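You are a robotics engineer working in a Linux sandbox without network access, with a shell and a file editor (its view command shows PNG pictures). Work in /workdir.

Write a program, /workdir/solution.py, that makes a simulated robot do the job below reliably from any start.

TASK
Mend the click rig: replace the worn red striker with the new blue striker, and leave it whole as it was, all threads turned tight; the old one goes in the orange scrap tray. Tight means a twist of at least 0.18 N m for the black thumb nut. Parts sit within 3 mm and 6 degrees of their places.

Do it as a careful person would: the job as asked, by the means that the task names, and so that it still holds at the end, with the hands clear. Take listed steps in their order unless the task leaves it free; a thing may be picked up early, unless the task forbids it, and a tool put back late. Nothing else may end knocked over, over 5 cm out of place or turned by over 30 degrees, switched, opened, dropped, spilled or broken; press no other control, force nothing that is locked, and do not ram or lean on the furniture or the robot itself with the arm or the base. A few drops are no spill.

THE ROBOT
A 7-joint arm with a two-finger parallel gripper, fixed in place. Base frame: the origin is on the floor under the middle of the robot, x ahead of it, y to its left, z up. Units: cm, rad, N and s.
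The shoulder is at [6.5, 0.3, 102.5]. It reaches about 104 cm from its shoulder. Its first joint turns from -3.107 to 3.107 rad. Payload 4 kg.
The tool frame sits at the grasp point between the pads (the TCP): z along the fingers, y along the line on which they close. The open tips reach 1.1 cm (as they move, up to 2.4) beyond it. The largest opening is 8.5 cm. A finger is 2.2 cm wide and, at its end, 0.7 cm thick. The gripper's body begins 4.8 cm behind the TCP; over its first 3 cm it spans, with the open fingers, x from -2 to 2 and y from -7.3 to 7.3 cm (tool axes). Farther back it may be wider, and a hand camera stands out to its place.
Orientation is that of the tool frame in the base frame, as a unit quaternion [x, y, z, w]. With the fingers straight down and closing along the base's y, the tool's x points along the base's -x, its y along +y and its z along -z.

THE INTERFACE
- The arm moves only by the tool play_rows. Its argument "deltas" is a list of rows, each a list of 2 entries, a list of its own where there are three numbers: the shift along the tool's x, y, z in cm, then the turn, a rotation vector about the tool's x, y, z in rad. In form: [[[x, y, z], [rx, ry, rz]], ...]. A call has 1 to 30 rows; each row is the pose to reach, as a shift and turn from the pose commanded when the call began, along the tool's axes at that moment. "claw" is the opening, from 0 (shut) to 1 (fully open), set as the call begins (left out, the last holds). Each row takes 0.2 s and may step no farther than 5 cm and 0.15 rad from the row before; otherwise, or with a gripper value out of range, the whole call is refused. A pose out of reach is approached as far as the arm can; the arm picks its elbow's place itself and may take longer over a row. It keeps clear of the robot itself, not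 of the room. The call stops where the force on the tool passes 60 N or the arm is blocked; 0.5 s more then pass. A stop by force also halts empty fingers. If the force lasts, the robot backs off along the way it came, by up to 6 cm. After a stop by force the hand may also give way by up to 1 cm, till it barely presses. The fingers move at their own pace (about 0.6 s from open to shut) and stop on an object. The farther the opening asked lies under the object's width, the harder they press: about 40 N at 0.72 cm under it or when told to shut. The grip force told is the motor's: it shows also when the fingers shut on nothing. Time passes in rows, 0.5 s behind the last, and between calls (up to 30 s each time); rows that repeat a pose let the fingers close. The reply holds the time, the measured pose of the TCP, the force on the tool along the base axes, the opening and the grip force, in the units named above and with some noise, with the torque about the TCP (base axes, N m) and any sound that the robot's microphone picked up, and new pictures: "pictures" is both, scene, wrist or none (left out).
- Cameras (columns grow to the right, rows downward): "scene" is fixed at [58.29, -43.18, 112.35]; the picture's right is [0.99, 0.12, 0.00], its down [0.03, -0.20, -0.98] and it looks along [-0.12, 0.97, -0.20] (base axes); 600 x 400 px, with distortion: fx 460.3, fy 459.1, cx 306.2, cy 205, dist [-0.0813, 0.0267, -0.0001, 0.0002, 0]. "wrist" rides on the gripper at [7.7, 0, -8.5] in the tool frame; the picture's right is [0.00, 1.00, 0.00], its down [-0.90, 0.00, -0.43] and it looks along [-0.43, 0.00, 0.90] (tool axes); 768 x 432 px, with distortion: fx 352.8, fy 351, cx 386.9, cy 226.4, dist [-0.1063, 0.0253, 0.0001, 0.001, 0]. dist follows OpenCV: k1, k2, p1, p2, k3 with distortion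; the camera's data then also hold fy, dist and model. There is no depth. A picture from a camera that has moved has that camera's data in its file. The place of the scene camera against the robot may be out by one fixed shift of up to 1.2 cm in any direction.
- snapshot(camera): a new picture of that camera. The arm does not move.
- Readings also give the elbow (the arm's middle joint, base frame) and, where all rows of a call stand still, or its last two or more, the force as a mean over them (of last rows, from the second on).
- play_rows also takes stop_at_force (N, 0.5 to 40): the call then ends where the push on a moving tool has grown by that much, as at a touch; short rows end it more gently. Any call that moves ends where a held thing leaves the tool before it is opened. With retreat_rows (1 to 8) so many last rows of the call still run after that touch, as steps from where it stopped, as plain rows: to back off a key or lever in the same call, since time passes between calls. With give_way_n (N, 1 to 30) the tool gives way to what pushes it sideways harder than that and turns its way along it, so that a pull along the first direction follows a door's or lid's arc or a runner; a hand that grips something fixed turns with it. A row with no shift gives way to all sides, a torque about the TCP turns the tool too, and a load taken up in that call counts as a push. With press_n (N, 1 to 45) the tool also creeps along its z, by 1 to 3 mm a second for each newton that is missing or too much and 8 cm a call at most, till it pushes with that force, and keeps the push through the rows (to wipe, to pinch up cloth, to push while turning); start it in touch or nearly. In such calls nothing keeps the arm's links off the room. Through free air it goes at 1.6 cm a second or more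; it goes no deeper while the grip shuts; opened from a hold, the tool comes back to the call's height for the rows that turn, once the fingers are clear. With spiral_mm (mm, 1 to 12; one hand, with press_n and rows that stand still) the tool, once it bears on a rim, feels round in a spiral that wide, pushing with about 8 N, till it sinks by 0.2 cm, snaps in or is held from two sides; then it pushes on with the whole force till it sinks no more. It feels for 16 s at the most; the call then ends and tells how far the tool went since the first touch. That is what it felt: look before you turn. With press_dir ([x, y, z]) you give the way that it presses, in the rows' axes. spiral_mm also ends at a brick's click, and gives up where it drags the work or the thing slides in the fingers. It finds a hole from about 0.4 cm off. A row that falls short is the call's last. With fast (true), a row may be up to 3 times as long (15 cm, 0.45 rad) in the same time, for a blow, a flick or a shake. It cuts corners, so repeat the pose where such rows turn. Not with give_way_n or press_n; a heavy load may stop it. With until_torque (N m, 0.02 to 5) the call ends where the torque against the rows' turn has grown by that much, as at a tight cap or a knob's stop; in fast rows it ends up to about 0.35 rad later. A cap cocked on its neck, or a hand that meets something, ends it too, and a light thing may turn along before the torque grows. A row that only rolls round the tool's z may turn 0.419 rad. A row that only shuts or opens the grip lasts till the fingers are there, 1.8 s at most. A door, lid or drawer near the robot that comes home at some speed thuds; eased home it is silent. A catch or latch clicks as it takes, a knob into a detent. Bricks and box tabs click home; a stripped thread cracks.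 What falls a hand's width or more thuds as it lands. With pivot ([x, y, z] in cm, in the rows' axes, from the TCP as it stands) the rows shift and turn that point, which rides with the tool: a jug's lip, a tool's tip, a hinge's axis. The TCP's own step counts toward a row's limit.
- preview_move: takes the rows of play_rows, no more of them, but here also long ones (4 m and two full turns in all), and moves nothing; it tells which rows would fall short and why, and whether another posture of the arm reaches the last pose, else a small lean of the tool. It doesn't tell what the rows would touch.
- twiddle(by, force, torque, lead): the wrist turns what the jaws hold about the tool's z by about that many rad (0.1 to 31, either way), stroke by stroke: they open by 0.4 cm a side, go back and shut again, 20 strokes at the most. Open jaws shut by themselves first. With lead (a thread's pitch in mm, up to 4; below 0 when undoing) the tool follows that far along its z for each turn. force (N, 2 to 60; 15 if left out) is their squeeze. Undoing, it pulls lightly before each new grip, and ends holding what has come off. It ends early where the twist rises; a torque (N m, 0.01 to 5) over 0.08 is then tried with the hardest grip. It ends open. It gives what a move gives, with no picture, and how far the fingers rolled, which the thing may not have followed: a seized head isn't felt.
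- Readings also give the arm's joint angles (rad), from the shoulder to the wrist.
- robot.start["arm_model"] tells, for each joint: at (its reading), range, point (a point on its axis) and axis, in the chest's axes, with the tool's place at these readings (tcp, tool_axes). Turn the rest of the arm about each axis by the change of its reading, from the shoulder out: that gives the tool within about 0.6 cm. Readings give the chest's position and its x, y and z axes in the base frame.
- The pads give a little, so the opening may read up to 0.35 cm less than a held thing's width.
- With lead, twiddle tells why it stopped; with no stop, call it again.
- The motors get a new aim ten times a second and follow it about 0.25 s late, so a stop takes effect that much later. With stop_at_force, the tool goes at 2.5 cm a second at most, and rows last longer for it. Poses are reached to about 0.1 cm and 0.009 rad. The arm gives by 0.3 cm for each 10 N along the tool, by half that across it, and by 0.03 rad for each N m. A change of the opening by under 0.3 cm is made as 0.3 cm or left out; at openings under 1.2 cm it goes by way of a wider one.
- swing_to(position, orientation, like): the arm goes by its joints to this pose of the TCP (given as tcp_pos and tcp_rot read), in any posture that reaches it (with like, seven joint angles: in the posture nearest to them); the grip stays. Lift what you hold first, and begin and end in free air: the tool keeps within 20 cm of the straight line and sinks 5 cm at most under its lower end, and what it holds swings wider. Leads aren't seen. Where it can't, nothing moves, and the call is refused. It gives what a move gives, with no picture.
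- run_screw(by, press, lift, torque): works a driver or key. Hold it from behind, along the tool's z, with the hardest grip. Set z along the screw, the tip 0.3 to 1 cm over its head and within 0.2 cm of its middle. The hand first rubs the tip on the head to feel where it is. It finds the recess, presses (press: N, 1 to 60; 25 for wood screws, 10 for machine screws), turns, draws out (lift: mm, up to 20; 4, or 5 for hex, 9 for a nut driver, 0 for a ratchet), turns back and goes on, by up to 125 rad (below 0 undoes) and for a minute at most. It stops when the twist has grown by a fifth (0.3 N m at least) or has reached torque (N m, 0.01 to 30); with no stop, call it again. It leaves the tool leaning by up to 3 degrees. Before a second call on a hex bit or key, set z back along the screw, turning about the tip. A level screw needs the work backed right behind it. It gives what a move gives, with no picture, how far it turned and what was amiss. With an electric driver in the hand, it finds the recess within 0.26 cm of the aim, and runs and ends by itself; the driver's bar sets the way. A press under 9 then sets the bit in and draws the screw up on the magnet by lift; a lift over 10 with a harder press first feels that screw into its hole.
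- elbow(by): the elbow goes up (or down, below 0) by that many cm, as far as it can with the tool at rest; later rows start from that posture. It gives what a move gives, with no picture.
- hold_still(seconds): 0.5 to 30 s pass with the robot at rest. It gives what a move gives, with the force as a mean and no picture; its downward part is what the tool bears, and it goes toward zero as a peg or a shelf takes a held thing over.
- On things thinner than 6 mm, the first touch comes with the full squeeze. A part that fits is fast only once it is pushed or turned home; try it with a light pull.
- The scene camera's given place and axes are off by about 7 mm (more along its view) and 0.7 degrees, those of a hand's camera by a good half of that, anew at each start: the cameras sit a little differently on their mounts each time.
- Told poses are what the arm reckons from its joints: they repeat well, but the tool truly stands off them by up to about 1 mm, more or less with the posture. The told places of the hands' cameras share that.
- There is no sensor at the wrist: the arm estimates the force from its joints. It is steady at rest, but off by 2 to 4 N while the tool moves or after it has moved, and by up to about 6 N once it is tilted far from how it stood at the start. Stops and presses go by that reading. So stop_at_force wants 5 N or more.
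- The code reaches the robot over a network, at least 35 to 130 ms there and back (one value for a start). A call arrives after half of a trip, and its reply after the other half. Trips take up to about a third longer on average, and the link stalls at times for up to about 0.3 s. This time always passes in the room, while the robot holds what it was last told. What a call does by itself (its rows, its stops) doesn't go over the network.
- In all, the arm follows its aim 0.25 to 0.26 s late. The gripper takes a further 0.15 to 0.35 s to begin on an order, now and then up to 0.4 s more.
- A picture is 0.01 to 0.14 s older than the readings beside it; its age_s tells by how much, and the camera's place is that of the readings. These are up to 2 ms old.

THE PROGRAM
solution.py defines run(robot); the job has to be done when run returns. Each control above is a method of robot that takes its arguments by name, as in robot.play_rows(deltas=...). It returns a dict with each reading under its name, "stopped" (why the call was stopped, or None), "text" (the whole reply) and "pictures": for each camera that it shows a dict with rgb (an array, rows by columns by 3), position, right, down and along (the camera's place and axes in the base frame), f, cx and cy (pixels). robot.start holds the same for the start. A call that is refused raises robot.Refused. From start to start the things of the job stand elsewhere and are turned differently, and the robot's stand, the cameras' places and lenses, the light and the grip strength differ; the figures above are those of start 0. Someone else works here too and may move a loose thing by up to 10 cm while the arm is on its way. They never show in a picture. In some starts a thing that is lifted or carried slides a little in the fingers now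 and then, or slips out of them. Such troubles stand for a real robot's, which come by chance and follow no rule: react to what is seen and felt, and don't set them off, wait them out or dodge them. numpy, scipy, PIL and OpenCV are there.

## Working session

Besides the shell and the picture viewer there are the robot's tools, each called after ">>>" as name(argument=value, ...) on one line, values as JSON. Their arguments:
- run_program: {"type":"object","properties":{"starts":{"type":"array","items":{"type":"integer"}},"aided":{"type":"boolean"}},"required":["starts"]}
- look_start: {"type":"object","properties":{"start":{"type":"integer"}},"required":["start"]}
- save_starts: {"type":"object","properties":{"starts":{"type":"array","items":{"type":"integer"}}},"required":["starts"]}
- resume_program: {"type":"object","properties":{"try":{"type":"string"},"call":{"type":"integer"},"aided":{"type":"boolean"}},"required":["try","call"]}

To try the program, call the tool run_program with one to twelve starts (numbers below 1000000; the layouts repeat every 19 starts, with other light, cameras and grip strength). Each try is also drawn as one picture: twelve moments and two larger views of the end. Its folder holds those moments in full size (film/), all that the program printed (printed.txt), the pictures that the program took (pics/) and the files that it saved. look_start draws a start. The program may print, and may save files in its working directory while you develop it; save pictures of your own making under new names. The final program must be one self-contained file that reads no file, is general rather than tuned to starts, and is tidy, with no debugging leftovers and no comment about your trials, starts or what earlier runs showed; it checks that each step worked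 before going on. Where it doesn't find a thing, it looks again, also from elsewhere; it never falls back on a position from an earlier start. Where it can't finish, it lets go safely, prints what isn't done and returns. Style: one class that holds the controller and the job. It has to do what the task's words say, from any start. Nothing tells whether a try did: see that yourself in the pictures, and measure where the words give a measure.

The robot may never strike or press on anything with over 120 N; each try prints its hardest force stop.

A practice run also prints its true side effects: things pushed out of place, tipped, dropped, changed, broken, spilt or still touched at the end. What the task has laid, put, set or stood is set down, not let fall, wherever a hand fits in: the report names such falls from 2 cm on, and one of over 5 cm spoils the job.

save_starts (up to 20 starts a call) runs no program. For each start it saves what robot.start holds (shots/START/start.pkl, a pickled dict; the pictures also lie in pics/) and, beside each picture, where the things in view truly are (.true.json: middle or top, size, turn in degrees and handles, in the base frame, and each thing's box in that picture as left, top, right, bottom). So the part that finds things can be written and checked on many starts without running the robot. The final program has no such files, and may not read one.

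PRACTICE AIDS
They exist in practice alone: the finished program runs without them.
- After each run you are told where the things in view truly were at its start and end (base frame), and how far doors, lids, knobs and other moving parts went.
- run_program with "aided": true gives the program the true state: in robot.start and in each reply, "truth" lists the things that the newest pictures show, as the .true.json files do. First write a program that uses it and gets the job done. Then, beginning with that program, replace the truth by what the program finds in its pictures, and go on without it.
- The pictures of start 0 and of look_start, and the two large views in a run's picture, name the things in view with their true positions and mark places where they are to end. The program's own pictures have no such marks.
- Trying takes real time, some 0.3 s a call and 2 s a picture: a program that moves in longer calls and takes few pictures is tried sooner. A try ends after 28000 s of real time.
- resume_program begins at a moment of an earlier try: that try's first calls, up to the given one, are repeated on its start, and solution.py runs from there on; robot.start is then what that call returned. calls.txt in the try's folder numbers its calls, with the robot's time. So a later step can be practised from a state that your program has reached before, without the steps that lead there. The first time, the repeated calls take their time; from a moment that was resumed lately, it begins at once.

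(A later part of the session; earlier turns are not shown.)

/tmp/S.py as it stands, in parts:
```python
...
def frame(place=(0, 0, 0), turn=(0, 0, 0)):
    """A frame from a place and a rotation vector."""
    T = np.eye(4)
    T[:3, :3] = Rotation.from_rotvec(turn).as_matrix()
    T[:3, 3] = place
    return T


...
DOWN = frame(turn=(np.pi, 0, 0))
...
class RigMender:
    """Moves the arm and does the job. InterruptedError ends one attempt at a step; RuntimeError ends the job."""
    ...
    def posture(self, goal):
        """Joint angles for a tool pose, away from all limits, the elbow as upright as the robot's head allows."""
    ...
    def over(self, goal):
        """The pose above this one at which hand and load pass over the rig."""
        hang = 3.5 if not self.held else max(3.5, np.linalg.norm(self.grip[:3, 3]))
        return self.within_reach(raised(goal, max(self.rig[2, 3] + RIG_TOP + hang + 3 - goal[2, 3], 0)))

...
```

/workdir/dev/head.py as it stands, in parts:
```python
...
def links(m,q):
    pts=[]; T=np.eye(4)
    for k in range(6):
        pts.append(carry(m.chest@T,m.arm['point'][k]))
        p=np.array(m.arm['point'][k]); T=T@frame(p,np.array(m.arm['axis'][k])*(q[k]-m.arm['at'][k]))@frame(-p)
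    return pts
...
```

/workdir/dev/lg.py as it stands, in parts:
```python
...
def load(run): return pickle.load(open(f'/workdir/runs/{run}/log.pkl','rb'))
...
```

>>> run_program(starts=[700,701,702,703,704,705,706,707,708,709,710,711], aided=false)

```text
start 700: the program ran to its end; ended at 1276 s after 315 calls; force stops 0; side effects: none; picture: runs/033_start700/film.png
truly, at the start (base frame, cm): new blue striker middle [20.8, -75.3, 79.0], turned -135.0 degrees; blue striker middle [32.4, -58.1, 82.4], turned -135.0 degrees; orange buffer middle [32.4, -58.1, 85.5], turned -135.0 degrees; white coil block middle [33.6, -56.9, 87.7], turned -135.0 degrees; yellow clamp bar middle [33.6, -56.9, 89.3], turned -135.0 degrees; black thumb nut middle [39.8, -50.7, 90.4], turned -135.0 degrees; black thumb nut middle [27.4, -63.2, 90.4], turned -135.0 degrees; worn red striker middle [34.7, -55.8, 82.4], turned -135.0 degrees; orange scrap tray top [54.8, -41.4, 75.4], turned -135.0 degrees
truly, at the end (base frame, cm): new blue striker middle [34.7, -55.8, 82.4], turned -120.0 degrees; blue striker middle [32.4, -58.1, 82.4], turned -135.0 degrees; orange buffer middle [34.7, -55.8, 85.5], turned -135.0 degrees; orange buffer middle [32.4, -58.1, 85.5], turned -135.0 degrees; white coil block middle [33.6, -57.0, 87.7], turned -135.0 degrees; yellow clamp bar middle [33.6, -57.0, 89.3], turned -135.0 degrees; black thumb nut middle [39.8, -50.7, 90.4], turned -81.0 degrees; black thumb nut middle [27.4, -63.2, 90.4], turned -122.0 degrees; worn red striker middle [55.0, -40.2, 76.2], turned 1.0 degrees; orange scrap tray top [54.8, -41.4, 75.4], turned -135.0 degrees; right mouse button middle [36.1, -56.8, 78.9], turned to -0.0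 degrees (shut 0.0, open 1.0); left mouse button middle [33.5, -59.4, 78.9], turned to -0.0 degrees (shut 0.0, open 1.0); finished mouse middle [36.7, -60.0, 78.1], turned -135.0 degrees; white palm cover middle [39.4, -62.7, 78.6], turned -135.0 degrees; orange scrap tray middle [54.8, -41.4, 76.2], turned -135.0 degrees
truly, parts that move: yellow speed button slides from 0 (shut) to 1 (open) mm: -0 at the start, -0 to -0 on the way, -0 at the end; left mouse button turns from 0 (shut) to 1 (open) degrees: -0 at the start, -0 to -0 on the way, -0 at the end; right mouse button turns from 0 (shut) to 1 (open) degrees: -0 at the start, -0 to -0 on the way, -0 at the end; yellow thumb button slides from 0 (shut) to 1 (open) mm: -0 at the start, -0 to -0 on the way, -0 at the end; scroll wheel turns from 0 (shut) to 360 (open) degrees: -0 at the start, -0 to -0 on the way, -0 at the end
the rig is mended and the worn striker lies in the tray

start 701: the program ran to its end; ended at 1325 s after 327 calls; force stops 0; side effects: none; picture: runs/033_start701/film.png
truly, at the start (base frame, cm): new blue striker middle [82.4, 13.8, 79.0], turned -45.0 degrees; blue striker middle [65.1, 25.4, 82.4], turned -45.0 degrees; orange buffer middle [62.9, 27.6, 85.5], turned -45.0 degrees; orange buffer middle [65.1, 25.4, 85.5], turned -45.0 degrees; white coil block middle [64.0, 26.5, 87.7], turned -45.0 degrees; yellow clamp bar middle [64.0, 26.5, 89.3], turned -45.0 degrees; black thumb nut middle [57.8, 32.7, 90.4], turned -45.0 degrees; black thumb nut middle [70.2, 20.3, 90.4], turned -45.0 degrees; worn red striker middle [62.9, 27.6, 82.4], turned -45.0 degrees; orange scrap tray top [48.4, 47.7, 75.4], turned -45.0 degrees
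truly, at the end (base frame, cm): new blue striker middle [62.9, 27.7, 82.4], turned -30.0 degrees; blue striker middle [65.1, 25.4, 82.4], turned -45.0 degrees; orange buffer middle [62.9, 27.6, 85.5], turned -45.0 degrees; orange buffer middle [65.1, 25.4, 85.5], turned -45.0 degrees; white coil block middle [64.0, 26.5, 87.7], turned -45.0 degrees; yellow clamp bar middle [64.0, 26.5, 89.3], turned -45.0 degrees; black thumb nut middle [57.8, 32.7, 90.4], turned 19.0 degrees; black thumb nut middle [70.2, 20.3, 90.4], turned -33.0 degrees; worn red striker middle [47.2, 48.1, 76.2], turned 90.0 degrees; orange scrap tray top [48.5, 47.7, 75.4], turned -45.0 degrees; right mouse button middle [63.9, 29.0, 78.9], turned to -0.0 degrees (shut 0.0, open 1.0); left mouse button middle [66.5, 26.4, 78.9], turned to -0.0 degrees (shut 0.0, open 1.0); finished mouse middle [67.1, 29.6, 78.1], turned -45.0 degrees; white palm cover middle [69.8, 32.3, 78.6], turned -45.0 degrees; orange scrap tray middle [48.5, 47.7, 76.2], turned -45.0 degrees
truly, parts that move: right mouse button turns from 0 (shut) to 1 (open) degrees: -0 at the start, -0 to -0 on the way, -0 at the end; left mouse button turns from 0 (shut) to 1 (open) degrees: -0 at the start, -0 to -0 on the way, -0 at the end; yellow speed button slides from 0 (shut) to 1 (open) mm: -0 at the start, -0 to -0 on the way, -0 at the end; yellow thumb button slides from 0 (shut) to 1 (open) mm: -0 at the start, -0 to -0 on the way, -0 at the end; scroll wheel turns from 0 (shut) to 360 (open) degrees: -0 at the start, -0 to -0 on the way, -0 at the end
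trying again: the coil block is no longer where it was seen
the rig is mended and the worn striker lies in the tray

start 702: the program ran to its end; ended at 914 s after 357 calls; force stops 0; side effects: none; picture: runs/033_start702/film.png
truly, at the start (base frame, cm): new blue striker middle [48.5, 63.0, 79.0], turned 0.0 degrees; blue striker middle [28.1, 59.0, 82.4], turned 0.0 degrees; orange buffer middle [24.9, 59.0, 85.5], turned 0.0 degrees; orange buffer middle [28.1, 59.0, 85.5], turned 0.0 degrees; white coil block middle [26.5, 59.0, 87.7], turned 0.0 degrees; yellow clamp bar middle [26.5, 59.0, 89.3], turned 0.0 degrees; black thumb nut middle [17.7, 59.0, 90.4], turned 0.0 degrees; black thumb nut middle [35.3, 59.0, 90.4], turned 0.0 degrees; worn red striker middle [24.9, 59.0, 82.4], turned 0.0 degrees; orange scrap tray top [0.5, 63.0, 75.4], turned 0.0 degrees; left mouse button middle [28.3, 60.7, 78.9], turned to -0.0 degrees (shut 0.0, open 1.0); right mouse button middle [24.7, 60.7, 78.9], turned to -0.0 degrees (shut 0.0, open 1.0)
truly, at the end (base frame, cm): new blue striker middle [24.9, 59.0, 82.4], turned 15.0 degrees; blue striker middle [28.1, 59.0, 82.4], turned 0.0 degrees; orange buffer middle [24.9, 59.0, 85.5], turned 0.0 degrees; orange buffer middle [28.1, 59.0, 85.5], turned 0.0 degrees; white coil block middle [26.6, 59.0, 87.7], turned 0.0 degrees; yellow clamp bar middle [26.6, 59.0, 89.3], turned 0.0 degrees; black thumb nut middle [-6.1, 47.4, 75.8], turned 72.0 degrees; black thumb nut middle [44.6, 47.6, 75.8], turned 27.0 degrees; worn red striker middle [-0.3, 62.5, 76.2], turned 135.0 degrees; orange scrap tray top [0.5, 63.0, 75.4], turned 0.0 degrees; right mouse button middle [24.7,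 60.7, 78.9], turned to -0.0 degrees (shut 0.0, open 1.0); left mouse button middle [28.3, 60.7, 78.9], turned to -0.0 degrees (shut 0.0, open 1.0); finished mouse middle [26.5, 63.3, 78.1], turned 0.0 degrees; white palm cover middle [26.5, 67.2, 78.6], turned 0.0 degrees; orange scrap tray middle [0.5, 63.0, 76.2], turned 0.0 degrees; leaflet middle [29.9, 88.9, 88.3], turned -1.0 degrees
truly, parts that move: left mouse button turns from 0 (shut) to 1 (open) degrees: -0 at the start, -0 to -0 on the way, -0 at the end; right mouse button turns from 0 (shut) to 1 (open) degrees: -0 at the start, -0 to -0 on the way, -0 at the end; yellow speed button slides from 0 (shut) to 1 (open) mm: -0 at the start, -0 to -0 on the way, -0 at the end; yellow thumb button slides from 0 (shut) to 1 (open) mm: -0 at the start, -0 to -0 on the way, -0 at the end; scroll wheel turns from 0 (shut) to 360 (open) degrees: -0 at the start, -0 to -0 on the way, -0 at the end
trying again: the arm has no way to a pose
trying again: the arm has no way to a pose
trying again: the arm has no way to a pose
trying again: the arm has no way to a pose
trying again: the arm has no way to a pose
trying again: the arm has no way to a pose
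stopped: the same step went wrong again and again. Not done: tighten the left thumb nut; tighten the right thumb nut

start 703: the program ran to its end; ended at 1282 s after 316 calls; force stops 0; side effects: none; picture: runs/033_start703/film.png
truly, at the start (base frame, cm): new blue striker middle [71.8, 17.3, 79.0], turned -45.0 degrees; blue striker middle [54.5, 28.9, 82.4], turned -45.0 degrees; orange buffer middle [52.3, 31.2, 85.5], turned -45.0 degrees; orange buffer middle [54.5, 28.9, 85.5], turned -45.0 degrees; white coil block middle [53.4, 30.1, 87.7], turned -45.0 degrees; yellow clamp bar middle [53.4, 30.1, 89.3], turned -45.0 degrees; black thumb nut middle [47.2, 36.3, 90.4], turned -45.0 degrees; black thumb nut middle [59.6, 23.8, 90.4], turned -45.0 degrees; worn red striker middle [52.3, 31.2, 82.4], turned -45.0 degrees; orange scrap tray top [37.8, 51.3, 75.4], turned -45.0 degrees
truly, at the end (base frame, cm): new blue striker middle [52.3, 31.1, 82.4], turned -45.0 degrees; blue striker middle [54.5, 28.9, 82.4], turned -45.0 degrees; orange buffer middle [52.2, 31.2, 85.5], turned -45.0 degrees; orange buffer middle [54.5, 28.9, 85.5], turned -45.0 degrees; white coil block middle [53.5, 30.0, 87.7], turned -45.0 degrees; yellow clamp bar middle [53.5, 30.0, 89.3], turned -45.0 degrees; black thumb nut middle [47.2, 36.3, 90.4], turned 32.0 degrees; black thumb nut middle [59.6, 23.8, 90.4], turned -9.0 degrees; worn red striker middle [36.8, 51.4, 76.2], turned -91.0 degrees; orange scrap tray top [37.8, 51.3, 75.4], turned -45.0 degrees; right mouse button middle [53.3, 32.5, 78.9], turned to -0.0 degrees (shut 0.0, open 1.0); left mouse button middle [55.9, 30.0, 78.9], turned to -0.0 degrees (shut 0.0, open 1.0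); finished mouse middle [56.5, 33.1, 78.1], turned -45.0 degrees; white palm cover middle [59.2, 35.9, 78.6], turned -45.0 degrees; orange scrap tray middle [37.8, 51.3, 76.2], turned -45.0 degrees
truly, parts that move: right mouse button turns from 0 (shut) to 1 (open) degrees: -0 at the start, -0 to -0 on the way, -0 at the end; left mouse button turns from 0 (shut) to 1 (open) degrees: -0 at the start, -0 to -0 on the way, -0 at the end; yellow speed button slides from 0 (shut) to 1 (open) mm: -0 at the start, -0 to -0 on the way, -0 at the end; yellow thumb button slides from 0 (shut) to 1 (open) mm: -0 at the start, -0 to -0 on the way, -0 at the end; scroll wheel turns from 0 (shut) to 360 (open) degrees: -0 at the start, -0 to -0 on the way, -0 at the end
the rig is mended and the worn striker lies in the tray

start 704: the program ran to its end; ended at 1280 s after 319 calls; force stops 0; side effects: none; picture: runs/033_start704/film.png
truly, at the start (base frame, cm): new blue striker middle [58.0, -43.5, 79.0], turned -90.0 degrees; blue striker middle [54.0, -23.1, 82.4], turned -90.0 degrees; orange buffer middle [54.0, -19.9, 85.5], turned -90.0 degrees; orange buffer middle [54.0, -23.1, 85.5], turned -90.0 degrees; white coil block middle [54.0, -21.5, 87.7], turned -90.0 degrees; yellow clamp bar middle [54.0, -21.5, 89.3], turned -90.0 degrees; black thumb nut middle [54.0, -12.7, 90.4], turned -90.0 degrees; black thumb nut middle [54.0, -30.3, 90.4], turned -90.0 degrees; worn red striker middle [54.0, -19.9, 82.4], turned -90.0 degrees; orange scrap tray top [58.0, 4.5, 75.4], turned -90.0 degrees; right mouse button middle [55.7, -19.7, 78.9], turned to -0.0 degrees (shut 0.0, open 1.0); left mouse button middle [55.7, -23.3, 78.9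], turned to -0.0 degrees (shut 0.0, open 1.0); finished mouse middle [58.4, -21.5, 78.1], turned -90.0 degrees; white palm cover middle [62.2, -21.5, 78.6], turned -90.0 degrees
truly, at the end (base frame, cm): new blue striker middle [54.0, -19.9, 82.4], turned -90.0 degrees; blue striker middle [54.0, -23.1, 82.4], turned -90.0 degrees; orange buffer middle [53.9, -19.9, 85.5], turned -90.0 degrees; orange buffer middle [54.0, -23.1, 85.5], turned -90.0 degrees; white coil block middle [54.0, -21.5, 87.7], turned -90.0 degrees; yellow clamp bar middle [54.0, -21.6, 89.3], turned -90.0 degrees; black thumb nut middle [54.0, -12.7, 90.4], turned -39.0 degrees; black thumb nut middle [54.0, -30.3, 90.4], turned -77.0 degrees; worn red striker middle [57.3, 5.4, 76.2], turned 45.0 degrees; orange scrap tray top [58.0, 4.5, 75.4], turned -90.0 degrees; left mouse button middle [55.7, -23.3, 78.9], turned to -0.0 degrees (shut 0.0, open 1.0); right mouse button middle [55.7, -19.7, 78.9], turned to -0.0 degrees (shut 0.0, open 1.0); finished mouse middle [58.4, -21.5, 78.1], turned -90.0 degrees; white palm cover middle [62.2, -21.5, 78.6], turned -90.0 degrees; orange scrap tray middle [58.0, 4.5, 76.2], turned -90.0 degrees; leaflet middle [81.3, -30.0, 88.3], turned -99.0 degrees
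truly, parts that move: right mouse button turns from 0 (shut) to 1 (open) degrees: -0 at the start, -0 to -0 on the way, -0 at the end; left mouse button turns from 0 (shut) to 1 (open) degrees: -0 at the start, -0 to -0 on the way, -0 at the end; yellow speed button slides from 0 (shut) to 1 (open) mm: -0 at the start, -0 to -0 on the way, -0 at the end; yellow thumb button slides from 0 (shut) to 1 (open) mm: -0 at the start, -0 to -0 on the way, -0 at the end; scroll wheel turns from 0 (shut) to 360 (open) degrees: -0 at the start, -0 to -0 on the way, -0 at the end
the rig is mended and the worn striker lies in the tray

start 705: the program ran to its end; ended at 1318 s after 329 calls; force stops 0; side effects: none; picture: runs/033_start705/film.png
truly, at the start (base frame, cm): new blue striker middle [71.8, 17.3, 79.0], turned -45.0 degrees; blue striker middle [54.5, 28.9, 82.4], turned -45.0 degrees; orange buffer middle [52.3, 31.2, 85.5], turned -45.0 degrees; orange buffer middle [54.5, 28.9, 85.5], turned -45.0 degrees; white coil block middle [53.4, 30.1, 87.7], turned -45.0 degrees; yellow clamp bar middle [53.4, 30.1, 89.3], turned -45.0 degrees; black thumb nut middle [47.2, 36.3, 90.4], turned -45.0 degrees; black thumb nut middle [59.6, 23.8, 90.4], turned -45.0 degrees; worn red striker middle [52.3, 31.2, 82.4], turned -45.0 degrees; orange scrap tray top [37.8, 51.3, 75.4], turned -45.0 degrees; left mouse button middle [55.9, 30.0, 78.9], turned to -0.0 degrees (shut 0.0, open 1.0); yellow speed button middle [55.8, 32.4, 79.6], slid to -0.0 (shut 0.0, open 0.1); right mouse button middle [53.3, 32.5, 78.9], turned to -0.0 degrees (shut 0.0, open 1.0); finished mouse middle [56.5, 33.1, 78.1], turned -45.0 degrees; white palm cover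 middle [59.2, 35.9, 78.6], turned -45.0 degrees
truly, at the end (base frame, cm): new blue striker middle [52.3, 31.2, 82.4], turned -91.0 degrees; blue striker middle [54.5, 28.9, 82.4], turned -45.0 degrees; orange buffer middle [52.3, 31.2, 85.5], turned -41.0 degrees; orange buffer middle [54.5, 28.9, 85.5], turned -45.0 degrees; white coil block middle [53.5, 30.0, 87.7], turned -45.0 degrees; yellow clamp bar middle [53.5, 30.1, 89.3], turned -45.0 degrees; black thumb nut middle [47.2, 36.3, 90.4], turned 33.0 degrees; black thumb nut middle [59.6, 23.8, 90.4], turned -30.0 degrees; worn red striker middle [36.8, 51.3, 76.2], turned -90.0 degrees; orange scrap tray top [37.9, 51.3, 75.4], turned -45.0 degrees; left mouse button middle [55.9, 30.0, 78.9], turned to -0.0 degrees (shut 0.0, open 1.0); right mouse button middle [53.3, 32.5, 78.9], turned to -0.0 degrees (shut 0.0, open 1.0); finished mouse middle [56.5, 33.1, 78.1], turned -45.0 degrees; white palm cover middle [59.2, 35.9, 78.6], turned -45.0 degrees; orange scrap tray middle [37.9, 51.3, 76.2], turned -45.0 degrees; leaflet middle [66.4, 56.4, 88.3], turned -40.0 degrees
truly, parts that move: left mouse button turns from 0 (shut) to 1 (open) degrees: -0 at the start, -0 to -0 on the way, -0 at the end; yellow speed button slides from 0 (shut) to 1 (open) mm: -0 at the start, -0 to -0 on the way, -0 at the end; right mouse button turns from 0 (shut) to 1 (open) degrees: -0 at the start, -0 to -0 on the way, -0 at the end; yellow thumb button slides from 0 (shut) to 1 (open) mm: -0 at the start, -0 to -0 on the way, -0 at the end; scroll wheel turns from 0 (shut) to 360 (open) degrees: -0 at the start, -0 to -0 on the way, -0 at the end
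trying again: the coil block slipped out of the fingers
the rig is mended and the worn striker lies in the tray

start 706: the program ran to its end; ended at 1285 s after 319 calls; force stops 0; side effects: none; picture: runs/033_start706/film.png
truly, at the start (base frame, cm): new blue striker middle [68.0, -43.5, 79.0], turned -90.0 degrees; blue striker middle [64.0, -23.1, 82.4], turned -90.0 degrees; orange buffer middle [64.0, -19.9, 85.5], turned -90.0 degrees; orange buffer middle [64.0, -23.1, 85.5], turned -90.0 degrees; white coil block middle [64.0, -21.5, 87.7], turned -90.0 degrees; yellow clamp bar middle [64.0, -21.5, 89.3], turned -90.0 degrees; black thumb nut middle [64.0, -12.7, 90.4], turned -90.0 degrees; black thumb nut middle [64.0, -30.3, 90.4], turned -90.0 degrees; worn red striker middle [64.0, -19.9, 82.4], turned -90.0 degrees; orange scrap tray top [68.0, 4.5, 75.4], turned -90.0 degrees
truly, at the end (base frame, cm): new blue striker middle [64.0, -19.9, 82.4], turned -119.0 degrees; blue striker middle [64.0, -23.1, 82.4], turned -90.0 degrees; orange buffer middle [64.0, -19.8, 85.5], turned -90.0 degrees; orange buffer middle [64.0, -23.1, 85.5], turned -90.0 degrees; white coil block middle [64.0, -21.5, 87.7], turned -90.0 degrees; yellow clamp bar middle [64.0, -21.5, 89.3], turned -90.0 degrees; black thumb nut middle [64.0, -12.7, 90.4], turned -28.0 degrees; black thumb nut middle [64.0, -30.3, 90.4], turned -69.0 degrees; worn red striker middle [67.3, 5.3, 76.2], turned -135.0 degrees; orange scrap tray top [68.0, 4.5, 75.4], turned -90.0 degrees; scroll wheel middle [64.9, -21.5, 78.6], turned to -0.0 degrees (shut 0.0, open 360.0); right mouse button middle [65.7, -19.7, 78.9], turned to -0.0 degrees (shut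 0.0, open 1.0); left mouse button middle [65.7, -23.3, 78.9], turned to -0.0 degrees (shut 0.0, open 1.0); finished mouse middle [68.4, -21.5, 78.1], turned -90.0 degrees; white palm cover middle [72.2, -21.5, 78.6], turned -90.0 degrees; orange scrap tray middle [68.0, 4.5, 76.2], turned -90.0 degrees
truly, parts that move: left mouse button turns from 0 (shut) to 1 (open) degrees: -0 at the start, -0 to -0 on the way, -0 at the end; scroll wheel turns from 0 (shut) to 360 (open) degrees: -0 at the start, -0 to -0 on the way, -0 at the end; yellow speed button slides from 0 (shut) to 1 (open) mm: -0 at the start, -0 to -0 on the way, -0 at the end; right mouse button turns from 0 (shut) to 1 (open) degrees: -0 at the start, -0 to -0 on the way, -0 at the end; yellow thumb button slides from 0 (shut) to 1 (open) mm: -0 at the start, -0 to -0 on the way, -0 at the end
the rig is mended and the worn striker lies in the tray

start 707: the program ran to its end; ended at 1303 s after 321 calls; force stops 0; side effects: none; picture: runs/033_start707/film.png
truly, at the start (base frame, cm): new blue striker middle [48.5, 63.0, 79.0], turned 0.0 degrees; blue striker middle [28.1, 59.0, 82.4], turned 0.0 degrees; orange buffer middle [24.9, 59.0, 85.5], turned 0.0 degrees; orange buffer middle [28.1, 59.0, 85.5], turned 0.0 degrees; white coil block middle [26.5, 59.0, 87.7], turned 0.0 degrees; yellow clamp bar middle [26.5, 59.0, 89.3], turned 0.0 degrees; black thumb nut middle [17.7, 59.0, 90.4], turned 0.0 degrees; black thumb nut middle [35.3, 59.0, 90.4], turned 0.0 degrees; worn red striker middle [24.9, 59.0, 82.4], turned 0.0 degrees; orange scrap tray top [0.5, 63.0, 75.4], turned 0.0 degrees
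truly, at the end (base frame, cm): new blue striker middle [24.9, 59.0, 82.4], turned 30.0 degrees; blue striker middle [28.1, 59.0, 82.4], turned 0.0 degrees; orange buffer middle [24.9, 59.0, 85.5], turned 0.0 degrees; orange buffer middle [28.1, 59.0, 85.5], turned 0.0 degrees; white coil block middle [26.6, 59.0, 87.7], turned 0.0 degrees; yellow clamp bar middle [26.6, 59.0, 89.3], turned 0.0 degrees; black thumb nut middle [17.7, 59.0, 90.4], turned 66.0 degrees; black thumb nut middle [35.3, 59.0, 90.4], turned 15.0 degrees; worn red striker middle [-0.4, 62.2, 76.2], turned 135.0 degrees; orange scrap tray top [0.5, 63.0, 75.4], turned 0.0 degrees; left mouse button middle [28.3, 60.7, 78.9], turned to -0.0 degrees (shut 0.0, open 1.0); right mouse button middle [24.7, 60.7, 78.9], turned to -0.0 degrees (shut 0.0, open 1.0); finished mouse middle [26.5, 63.3, 78.1], turned 0.0 degrees; white palm cover middle [26.5, 67.2, 78.6], turned 0.0 degrees; orange scrap tray middle [0.5, 63.0, 76.2], turned 0.0 degrees
truly, parts that move: right mouse button turns from 0 (shut) to 1 (open) degrees: -0 at the start, -0 to -0 on the way, -0 at the end; left mouse button turns from 0 (shut) to 1 (open) degrees: -0 at the start, -0 to -0 on the way, -0 at the end; yellow speed button slides from 0 (shut) to 1 (open) mm: -0 at the start, -0 to -0 on the way, -0 at the end; yellow thumb button slides from 0 (shut) to 1 (open) mm: -0 at the start, -0 to -0 on the way, -0 at the end; scroll wheel turns from 0 (shut) to 360 (open) degrees: -0 at the start, -0 to -0 on the way, -0 at the end
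the rig is mended and the worn striker lies in the tray

start 708: the program ran to its end; ended at 1358 s after 355 calls; force stops 0; side effects: none; picture: runs/033_start708/film.png
truly, at the start (base frame, cm): new blue striker middle [48.5, 63.0, 79.0], turned 0.0 degrees; blue striker middle [28.1, 59.0, 82.4], turned 0.0 degrees; orange buffer middle [24.9, 59.0, 85.5], turned 0.0 degrees; orange buffer middle [28.1, 59.0, 85.5], turned 0.0 degrees; white coil block middle [26.5, 59.0, 87.7], turned 0.0 degrees; yellow clamp bar middle [26.5, 59.0, 89.3], turned 0.0 degrees; black thumb nut middle [17.7, 59.0, 90.4], turned 0.0 degrees; black thumb nut middle [35.3, 59.0, 90.4], turned 0.0 degrees; worn red striker middle [24.9, 59.0, 82.4], turned 0.0 degrees; orange scrap tray top [0.5, 63.0, 75.4], turned 0.0 degrees
truly, at the end (base frame, cm): new blue striker middle [24.9, 59.0, 82.4], turned 27.0 degrees; blue striker middle [28.1, 59.0, 82.4], turned 0.0 degrees; white coil block middle [26.5, 59.0, 87.7], turned 0.0 degrees; yellow clamp bar middle [26.6, 59.0, 89.3], turned 0.0 degrees; black thumb nut middle [17.7, 59.0, 90.4], turned 58.0 degrees; black thumb nut middle [35.3, 59.0, 90.4], turned 14.0 degrees; worn red striker middle [-0.4, 62.2, 76.2], turned -45.0 degrees; orange scrap tray top [0.5, 63.0, 75.4], turned 0.0 degrees; left mouse button middle [28.3, 60.7, 78.9], turned to -0.0 degrees (shut 0.0, open 1.0); right mouse button middle [24.7, 60.7, 78.9], turned to -0.0 degrees (shut 0.0, open 1.0); yellow speed button middle [26.5, 62.4, 79.6], slid to -0.0 (shut 0.0, open 0.1); finished mouse middle [26.5, 63.3, 78.1], turned 0.0 degrees; white palm cover middle [26.5, 67.2, 78.6], turned 0.0 degrees; orange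 scrap tray middle [0.5, 63.0, 76.2], turned 0.0 degrees
truly, parts that move: right mouse button turns from 0 (shut) to 1 (open) degrees: -0 at the start, -0 to -0 on the way, -0 at the end; left mouse button turns from 0 (shut) to 1 (open) degrees: -0 at the start, -0 to -0 on the way, -0 at the end; yellow speed button slides from 0 (shut) to 1 (open) mm: -0 at the start, -0 to -0 on the way, -0 at the end; yellow thumb button slides from 0 (shut) to 1 (open) mm: -0 at the start, -0 to -0 on the way, -0 at the end; scroll wheel turns from 0 (shut) to 360 (open) degrees: -0 at the start, -0 to -0 on the way, -0 at the end
trying again: the coil block slipped out of the fingers
trying again: the coil block slipped out of the fingers
the rig is mended and the worn striker lies in the tray

start 709: the program ran to its end; ended at 1288 s after 317 calls; force stops 0; side effects: none; picture: runs/033_start709/film.png
truly, at the start (base frame, cm): new blue striker middle [71.8, 17.3, 79.0], turned -45.0 degrees; blue striker middle [54.5, 28.9, 82.4], turned -45.0 degrees; orange buffer middle [52.3, 31.2, 85.5], turned -45.0 degrees; orange buffer middle [54.5, 28.9, 85.5], turned -45.0 degrees; white coil block middle [53.4, 30.1, 87.7], turned -45.0 degrees; yellow clamp bar middle [53.4, 30.1, 89.3], turned -45.0 degrees; black thumb nut middle [47.2, 36.3, 90.4], turned -45.0 degrees; black thumb nut middle [59.6, 23.8, 90.4], turned -45.0 degrees; worn red striker middle [52.3, 31.2, 82.4], turned -45.0 degrees; orange scrap tray top [37.8, 51.3, 75.4], turned -45.0 degrees
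truly, at the end (base frame, cm): new blue striker middle [52.2, 31.2, 82.4], turned -45.0 degrees; blue striker middle [54.5, 28.9, 82.4], turned -45.0 degrees; orange buffer middle [52.3, 31.1, 85.5], turned -45.0 degrees; orange buffer middle [54.5, 28.9, 85.5], turned -45.0 degrees; white coil block middle [53.4, 30.0, 87.7], turned -45.0 degrees; yellow clamp bar middle [53.4, 30.0, 89.3], turned -45.0 degrees; black thumb nut middle [47.2, 36.3, 90.4], turned 35.0 degrees; black thumb nut middle [59.6, 23.8, 90.4], turned -11.0 degrees; worn red striker middle [36.8, 51.4, 76.2], turned 90.0 degrees; right mouse button middle [53.3, 32.5, 78.9], turned to -0.0 degrees (shut 0.0, open 1.0); left mouse button middle [55.9, 30.0, 78.9], turned to -0.0 degrees (shut 0.0, open 1.0); finished mouse middle [56.5, 33.1, 78.1], turned -45.0 degrees; white palm cover middle [59.2, 35.9, 78.6], turned -45.0 degrees; orange scrap tray middle [37.9, 51.3, 76.2], turned -45.0 degrees
truly, parts that move: right mouse button turns from 0 (shut) to 1 (open) degrees: -0 at the start, -0 to -0 on the way, -0 at the end; left mouse button turns from 0 (shut) to 1 (open) degrees: -0 at the start, -0 to -0 on the way, -0 at the end; yellow speed button slides from 0 (shut) to 1 (open) mm: -0 at the start, -0 to -0 on the way, -0 at the end; yellow thumb button slides from 0 (shut) to 1 (open) mm: -0 at the start, -0 to -0 on the way, -0 at the end; scroll wheel turns from 0 (shut) to 360 (open) degrees: -0 at the start, -0 to -0 on the way, -0 at the end
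the rig is mended and the worn striker lies in the tray

start 710: the program ran to its end; ended at 1304 s after 319 calls; force stops 0; side effects: none; picture: runs/033_start710/film.png
truly, at the start (base frame, cm): new blue striker middle [71.8, 17.3, 79.0], turned -45.0 degrees; blue striker middle [54.5, 28.9, 82.4], turned -45.0 degrees; orange buffer middle [52.3, 31.2, 85.5], turned -45.0 degrees; orange buffer middle [54.5, 28.9, 85.5], turned -45.0 degrees; white coil block middle [53.4, 30.1, 87.7], turned -45.0 degrees; yellow clamp bar middle [53.4, 30.1, 89.3], turned -45.0 degrees; black thumb nut middle [47.2, 36.3, 90.4], turned -45.0 degrees; black thumb nut middle [59.6, 23.8, 90.4], turned -45.0 degrees; worn red striker middle [52.3, 31.2, 82.4], turned -45.0 degrees; orange scrap tray top [37.8, 51.3, 75.4], turned -45.0 degrees
truly, at the end (base frame, cm): new blue striker middle [52.3, 31.2, 82.4], turned -45.0 degrees; blue striker middle [54.5, 28.9, 82.4], turned -45.0 degrees; orange buffer middle [52.3, 31.2, 85.5], turned -45.0 degrees; orange buffer middle [54.5, 28.9, 85.5], turned -45.0 degrees; white coil block middle [53.5, 30.1, 87.7], turned -45.0 degrees; yellow clamp bar middle [53.4, 30.1, 89.3], turned -45.0 degrees; black thumb nut middle [47.2, 36.3, 90.4], turned 36.0 degrees; black thumb nut middle [59.6, 23.8, 90.4], turned -11.0 degrees; worn red striker middle [36.8, 51.3, 76.2], turned 93.0 degrees; orange scrap tray top [37.9, 51.3, 75.4], turned -45.0 degrees; right mouse button middle [53.3, 32.5, 78.9], turned to -0.0 degrees (shut 0.0, open 1.0); left mouse button middle [55.9, 30.0, 78.9], turned to -0.0 degrees (shut 0.0, open 1.0); finished mouse middle [56.5, 33.1, 78.1], turned -45.0 degrees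; white palm cover middle [59.2, 35.9, 78.6], turned -45.0 degrees; orange scrap tray middle [37.9, 51.3, 76.2], turned -45.0 degrees; leaflet middle [74.3, 51.0, 88.3], turned -65.0 degrees
truly, parts that move: left mouse button turns from 0 (shut) to 1 (open) degrees: -0 at the start, -0 to -0 on the way, -0 at the end; yellow speed button slides from 0 (shut) to 1 (open) mm: -0 at the start, -0 to -0 on the way, -0 at the end; right mouse button turns from 0 (shut) to 1 (open) degrees: -0 at the start, -0 to -0 on the way, -0 at the end; yellow thumb button slides from 0 (shut) to 1 (open) mm: -0 at the start, -0 to -0 on the way, -0 at the end; scroll wheel turns from 0 (shut) to 360 (open) degrees: -0 at the start, -0 to -0 on the way, -0 at the end
the rig is mended and the worn striker lies in the tray

start 711: the program ran to its end; ended at 1323 s after 334 calls; force stops 0; side effects: none; picture: runs/033_start711/film.png
truly, at the start (base frame, cm): new blue striker middle [71.8, 17.3, 79.0], turned -45.0 degrees; blue striker middle [54.5, 28.9, 82.4], turned -45.0 degrees; orange buffer middle [52.3, 31.2, 85.5], turned -45.0 degrees; orange buffer middle [54.5, 28.9, 85.5], turned -45.0 degrees; white coil block middle [53.4, 30.1, 87.7], turned -45.0 degrees; yellow clamp bar middle [53.4, 30.1, 89.3], turned -45.0 degrees; black thumb nut middle [47.2, 36.3, 90.4], turned -45.0 degrees; black thumb nut middle [59.6, 23.8, 90.4], turned -45.0 degrees; worn red striker middle [52.3, 31.2, 82.4], turned -45.0 degrees; orange scrap tray top [37.8, 51.3, 75.4], turned -45.0 degrees
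truly, at the end (base frame, cm): new blue striker middle [52.2, 31.2, 82.4], turned -45.0 degrees; blue striker middle [54.5, 28.9, 82.4], turned -45.0 degrees; orange buffer middle [52.3, 31.2, 85.5], turned -45.0 degrees; orange buffer middle [54.5, 28.9, 85.5], turned -45.0 degrees; white coil block middle [53.4, 30.0, 87.7], turned -45.0 degrees; yellow clamp bar middle [53.4, 30.1, 89.3], turned -45.0 degrees; black thumb nut middle [47.2, 36.3, 90.4], turned 28.0 degrees; black thumb nut middle [59.6, 23.8, 90.4], turned -33.0 degrees; worn red striker middle [36.8, 52.0, 76.2], turned 88.0 degrees; orange scrap tray top [37.8, 51.3, 75.4], turned -45.0 degrees; right mouse button middle [53.3, 32.5, 78.9], turned to -0.0 degrees (shut 0.0, open 1.0); left mouse button middle [55.9, 30.0, 78.9], turned to -0.0 degrees (shut 0.0, open 1.0); finished mouse middle [56.5, 33.1, 78.1], turned -45.0 degrees; white palm cover middle [59.2, 35.9, 78.6], turned -45.0 degrees; orange scrap tray middle [37.8, 51.3, 76.2], turned -45.0 degrees
truly, parts that move: right mouse button turns from 0 (shut) to 1 (open) degrees: -0 at the start, -0 to -0 on the way, -0 at the end; left mouse button turns from 0 (shut) to 1 (open) degrees: -0 at the start, -0 to -0 on the way, -0 at the end; yellow speed button slides from 0 (shut) to 1 (open) mm: -0 at the start, -0 to -0 on the way, -0 at the end; yellow thumb button slides from 0 (shut) to 1 (open) mm: -0 at the start, -0 to -0 on the way, -0 at the end; scroll wheel turns from 0 (shut) to 360 (open) degrees: -0 at the start, -0 to -0 on the way, -0 at the end
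trying again: the right thumb nut slipped out of the fingers
the rig is mended and the worn striker lies in the tray
```

View /workdir/runs/033_start702/film.png

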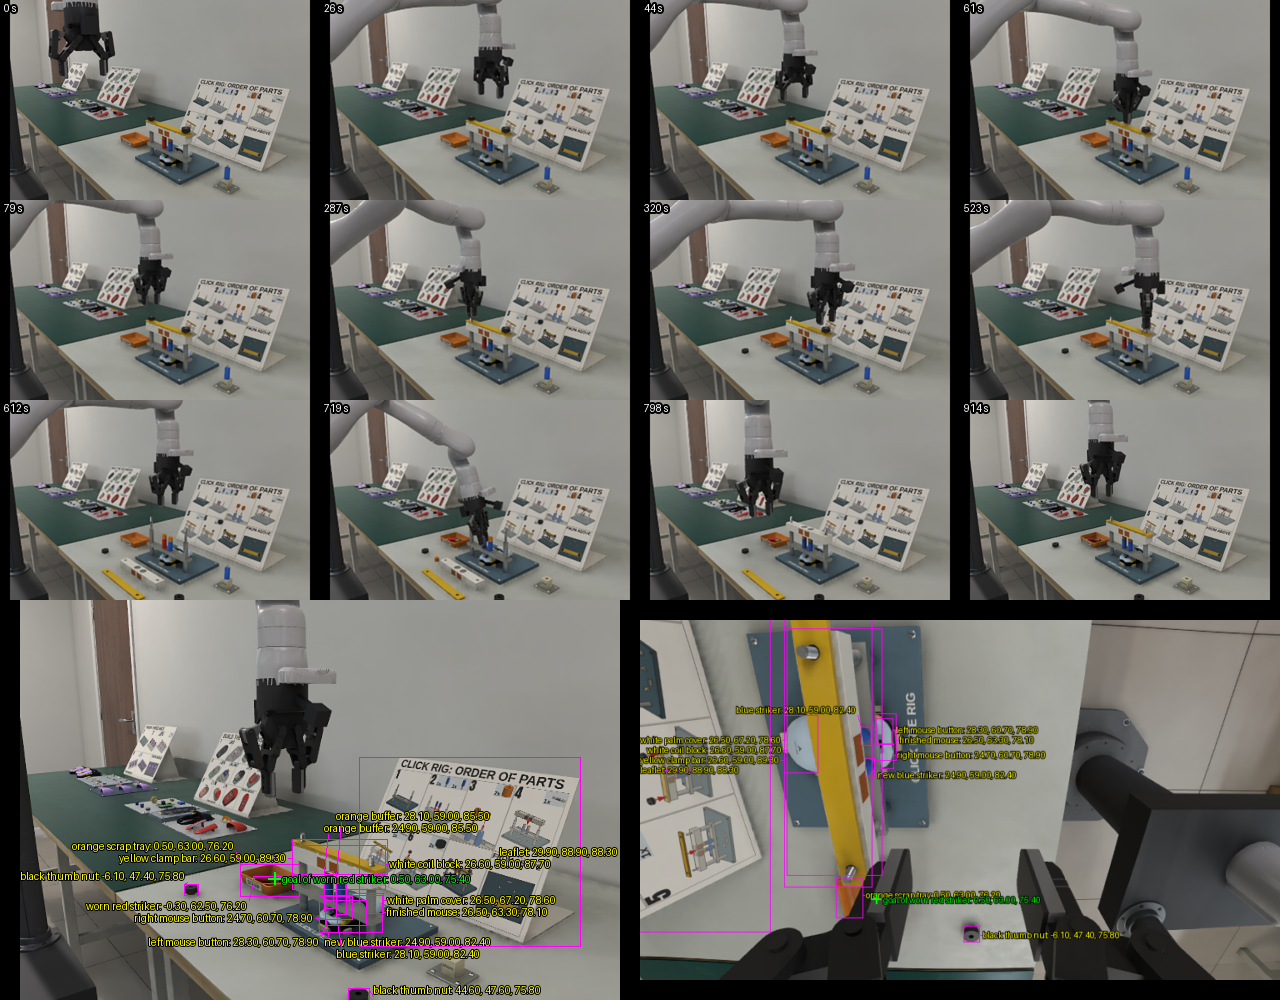

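```bash
cd /workdir; tail -95 runs/033_start702/calls.txt | head -45 | tr '\n' ';'; cat > dev/mast.py <<'E'
import sys, pickle, glob; sys.path.insert(0,'/tmp'); sys.path.insert(0,'/workdir/dev')
from S import *
from head import links
def mast(m,q):
    p=links(m,q); pts=np.r_[np.linspace(p[1],p[3],12),np.linspace(p[3],p[5],12)]
    return np.hypot(pts[:,0]+6,pts[:,1]-17.5).min()
if __name__=='__main__':
  s=pickle.load(open('shots/607/start.pkl','rb')); m=RigMender(SimpleNamespace(start=s)); m.rig=frame((26.5,59,75.4))
  for n,q in (('1068 refused',[1.71,0.17,-0.06,1.74,0.01,1.23,1.38]),('1049 refused',[1.64,0.53,-0.76,1.35,0.36,1.39,0.8]),('1120 refused',[1.27,0.28,-0.87,1.7,0.21,1.26,1.03]),('1044 ok',[1.66,0.155,0,1.752,0,1.23,1.47])): print(n,round(mast(m,q),1))
  q=m.posture(m.over(frame((-6.1,47.4,78))@DOWN)); print('702',q.round(2),mast(m,q))
  out=[]
  for f in sorted(glob.glob('runs/*/log.pkl')):
    try: log,_=pickle.load(open(f,'rb'))
    except Exception: continue
    if 'arm_model' not in log[0][2]: continue
    mm=RigMender(SimpleNamespace(start=log[0][2]))
    c=[(round(float(mast(mm,r['joint angles'])),1),n,np.round(r['joint angles'][:3],2).tolist()) for k,(n,kw,r) in enumerate(log) if n in('swing_to','play_rows','twiddle') and r['joint angles'][0]>1.2]
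    if c: out.append((min(c),f.split('/')[1]))
  for o in sorted(out)[:10]: print(o)
E
cp solution.py /tmp/S.py; python3 dev/mast.py
```

```text
230 767.1 s snapshot;231 768.6 s play_rows;232 769.6 s play_rows;233 769.7 s preview_move;234 772.7 s play_rows;235 772.8 s snapshot;236 774.9 s play_rows;237 781.5 s play_rows;238 788.0 s play_rows;239 788.0 s snapshot;240 789.4 s play_rows;241 791.4 s play_rows;242 791.5 s snapshot;243 792.5 s play_rows;244 795.2 s swing_to;245 796.3 s hold_still;246 796.4 s snapshot;247 797.6 s play_rows;248 798.6 s swing_to;249 801.0 s play_rows;250 801.1 s snapshot;251 802.4 s play_rows;252 805.4 s play_rows;253 806.5 s play_rows;254 806.6 s snapshot;255 808.1 s play_rows;256 809.2 s play_rows;257 809.3 s preview_move;258 813.1 s play_rows;259 813.2 s snapshot;260 815.2 s play_rows;261 821.8 s play_rows;262 823.7 s play_rows;263 823.8 s snapshot;264 825.0 s play_rows;265 827.0 s play_rows;266 827.1 s snapshot;267 828.0 s play_rows;268 830.6 s swing_to;269 831.6 s hold_still;270 831.8 s snapshot;271 832.9 s play_rows;272 833.8 s swing_to;273 836.4 s play_rows;274 836.5 s snapshot;1068 refused 9.0
1049 refused 10.1
1120 refused 8.7
1044 ok 10.8
702 [ 1.82  0.48  0.    1.44  0.    1.22 -1.82] 7.918500355680067
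((6.2, 'play_rows', [1.9, 1.08, -0.35]), '022_start517')
((6.2, 'play_rows', [1.91, 1.03, 0.59]), '022_start523')
((6.3, 'play_rows', [1.9, 1.08, -0.35]), '022_start531')
((6.8, 'play_rows', [1.87, 1.06, 0.6]), '022_start513')
((7.0, 'play_rows', [1.86, 1.08, 0.5]), '022_start525')
((10.5, 'swing_to', [1.68, 0.81, -0.01]), '013_start195')
((10.5, 'swing_to', [1.68, 0.81, -0.01]), '020_start423')
((10.5, 'swing_to', [1.68, 0.81, -0.0]), '020_start422')
((10.6, 'play_rows', [1.68, 0.75, 0.06]), '016_start313')
((10.6, 'swing_to', [1.68, 0.81, -0.03]), '013_start208')
```

```bash
cd /workdir && md5sum solution.py dev/final_033.py && wc -l solution.py src/*.py && cat dev/build.sh && ls dev | head -100
```

```text
6a164ebcb9c33fcff753b1db3ab763e0  solution.py
6a164ebcb9c33fcff753b1db3ab763e0  dev/final_033.py
  1355 solution.py
   383 src/a_vision.py
   972 src/b_job.py
    79 src/c_dev.py
  2789 total
#!/bin/bash
cd /workdir
if [ "$1" = final ]; then cat src/a_vision.py src/b_job.py > solution.py; else cat src/a_vision.py src/b_job.py src/c_dev.py $2 > solution.py; fi
python3 -m py_compile solution.py && wc -l solution.py
L.py
after1.py
base.py
bias.py
build.sh
drops.py
e1.py
e2.py
e3.py
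e4.py
e5.py
e6.py
ev.sh
exp.py
final_023.py
final_033.py
fix.pkl
geo.py
hand.py
head.py
head2.py
head3.py
lg.py
mast.py
mont.py
p607.py
pmast.py
pmast2.py
res.py
shape.py
src_011
src_013
src_014
src_018
src_020
src_022
src_023
src_033
sum.py
t1.py
t10.py
t11.py
t12.py
t13.py
t2.py
t3.py
t4.py
t5.py
t6.py
t7.py
t8.py
t9.py
tv.py
v607.png
v607b.png
vis.py
vmast.png
x1.py
x2.py
x3.py
x4.py
```

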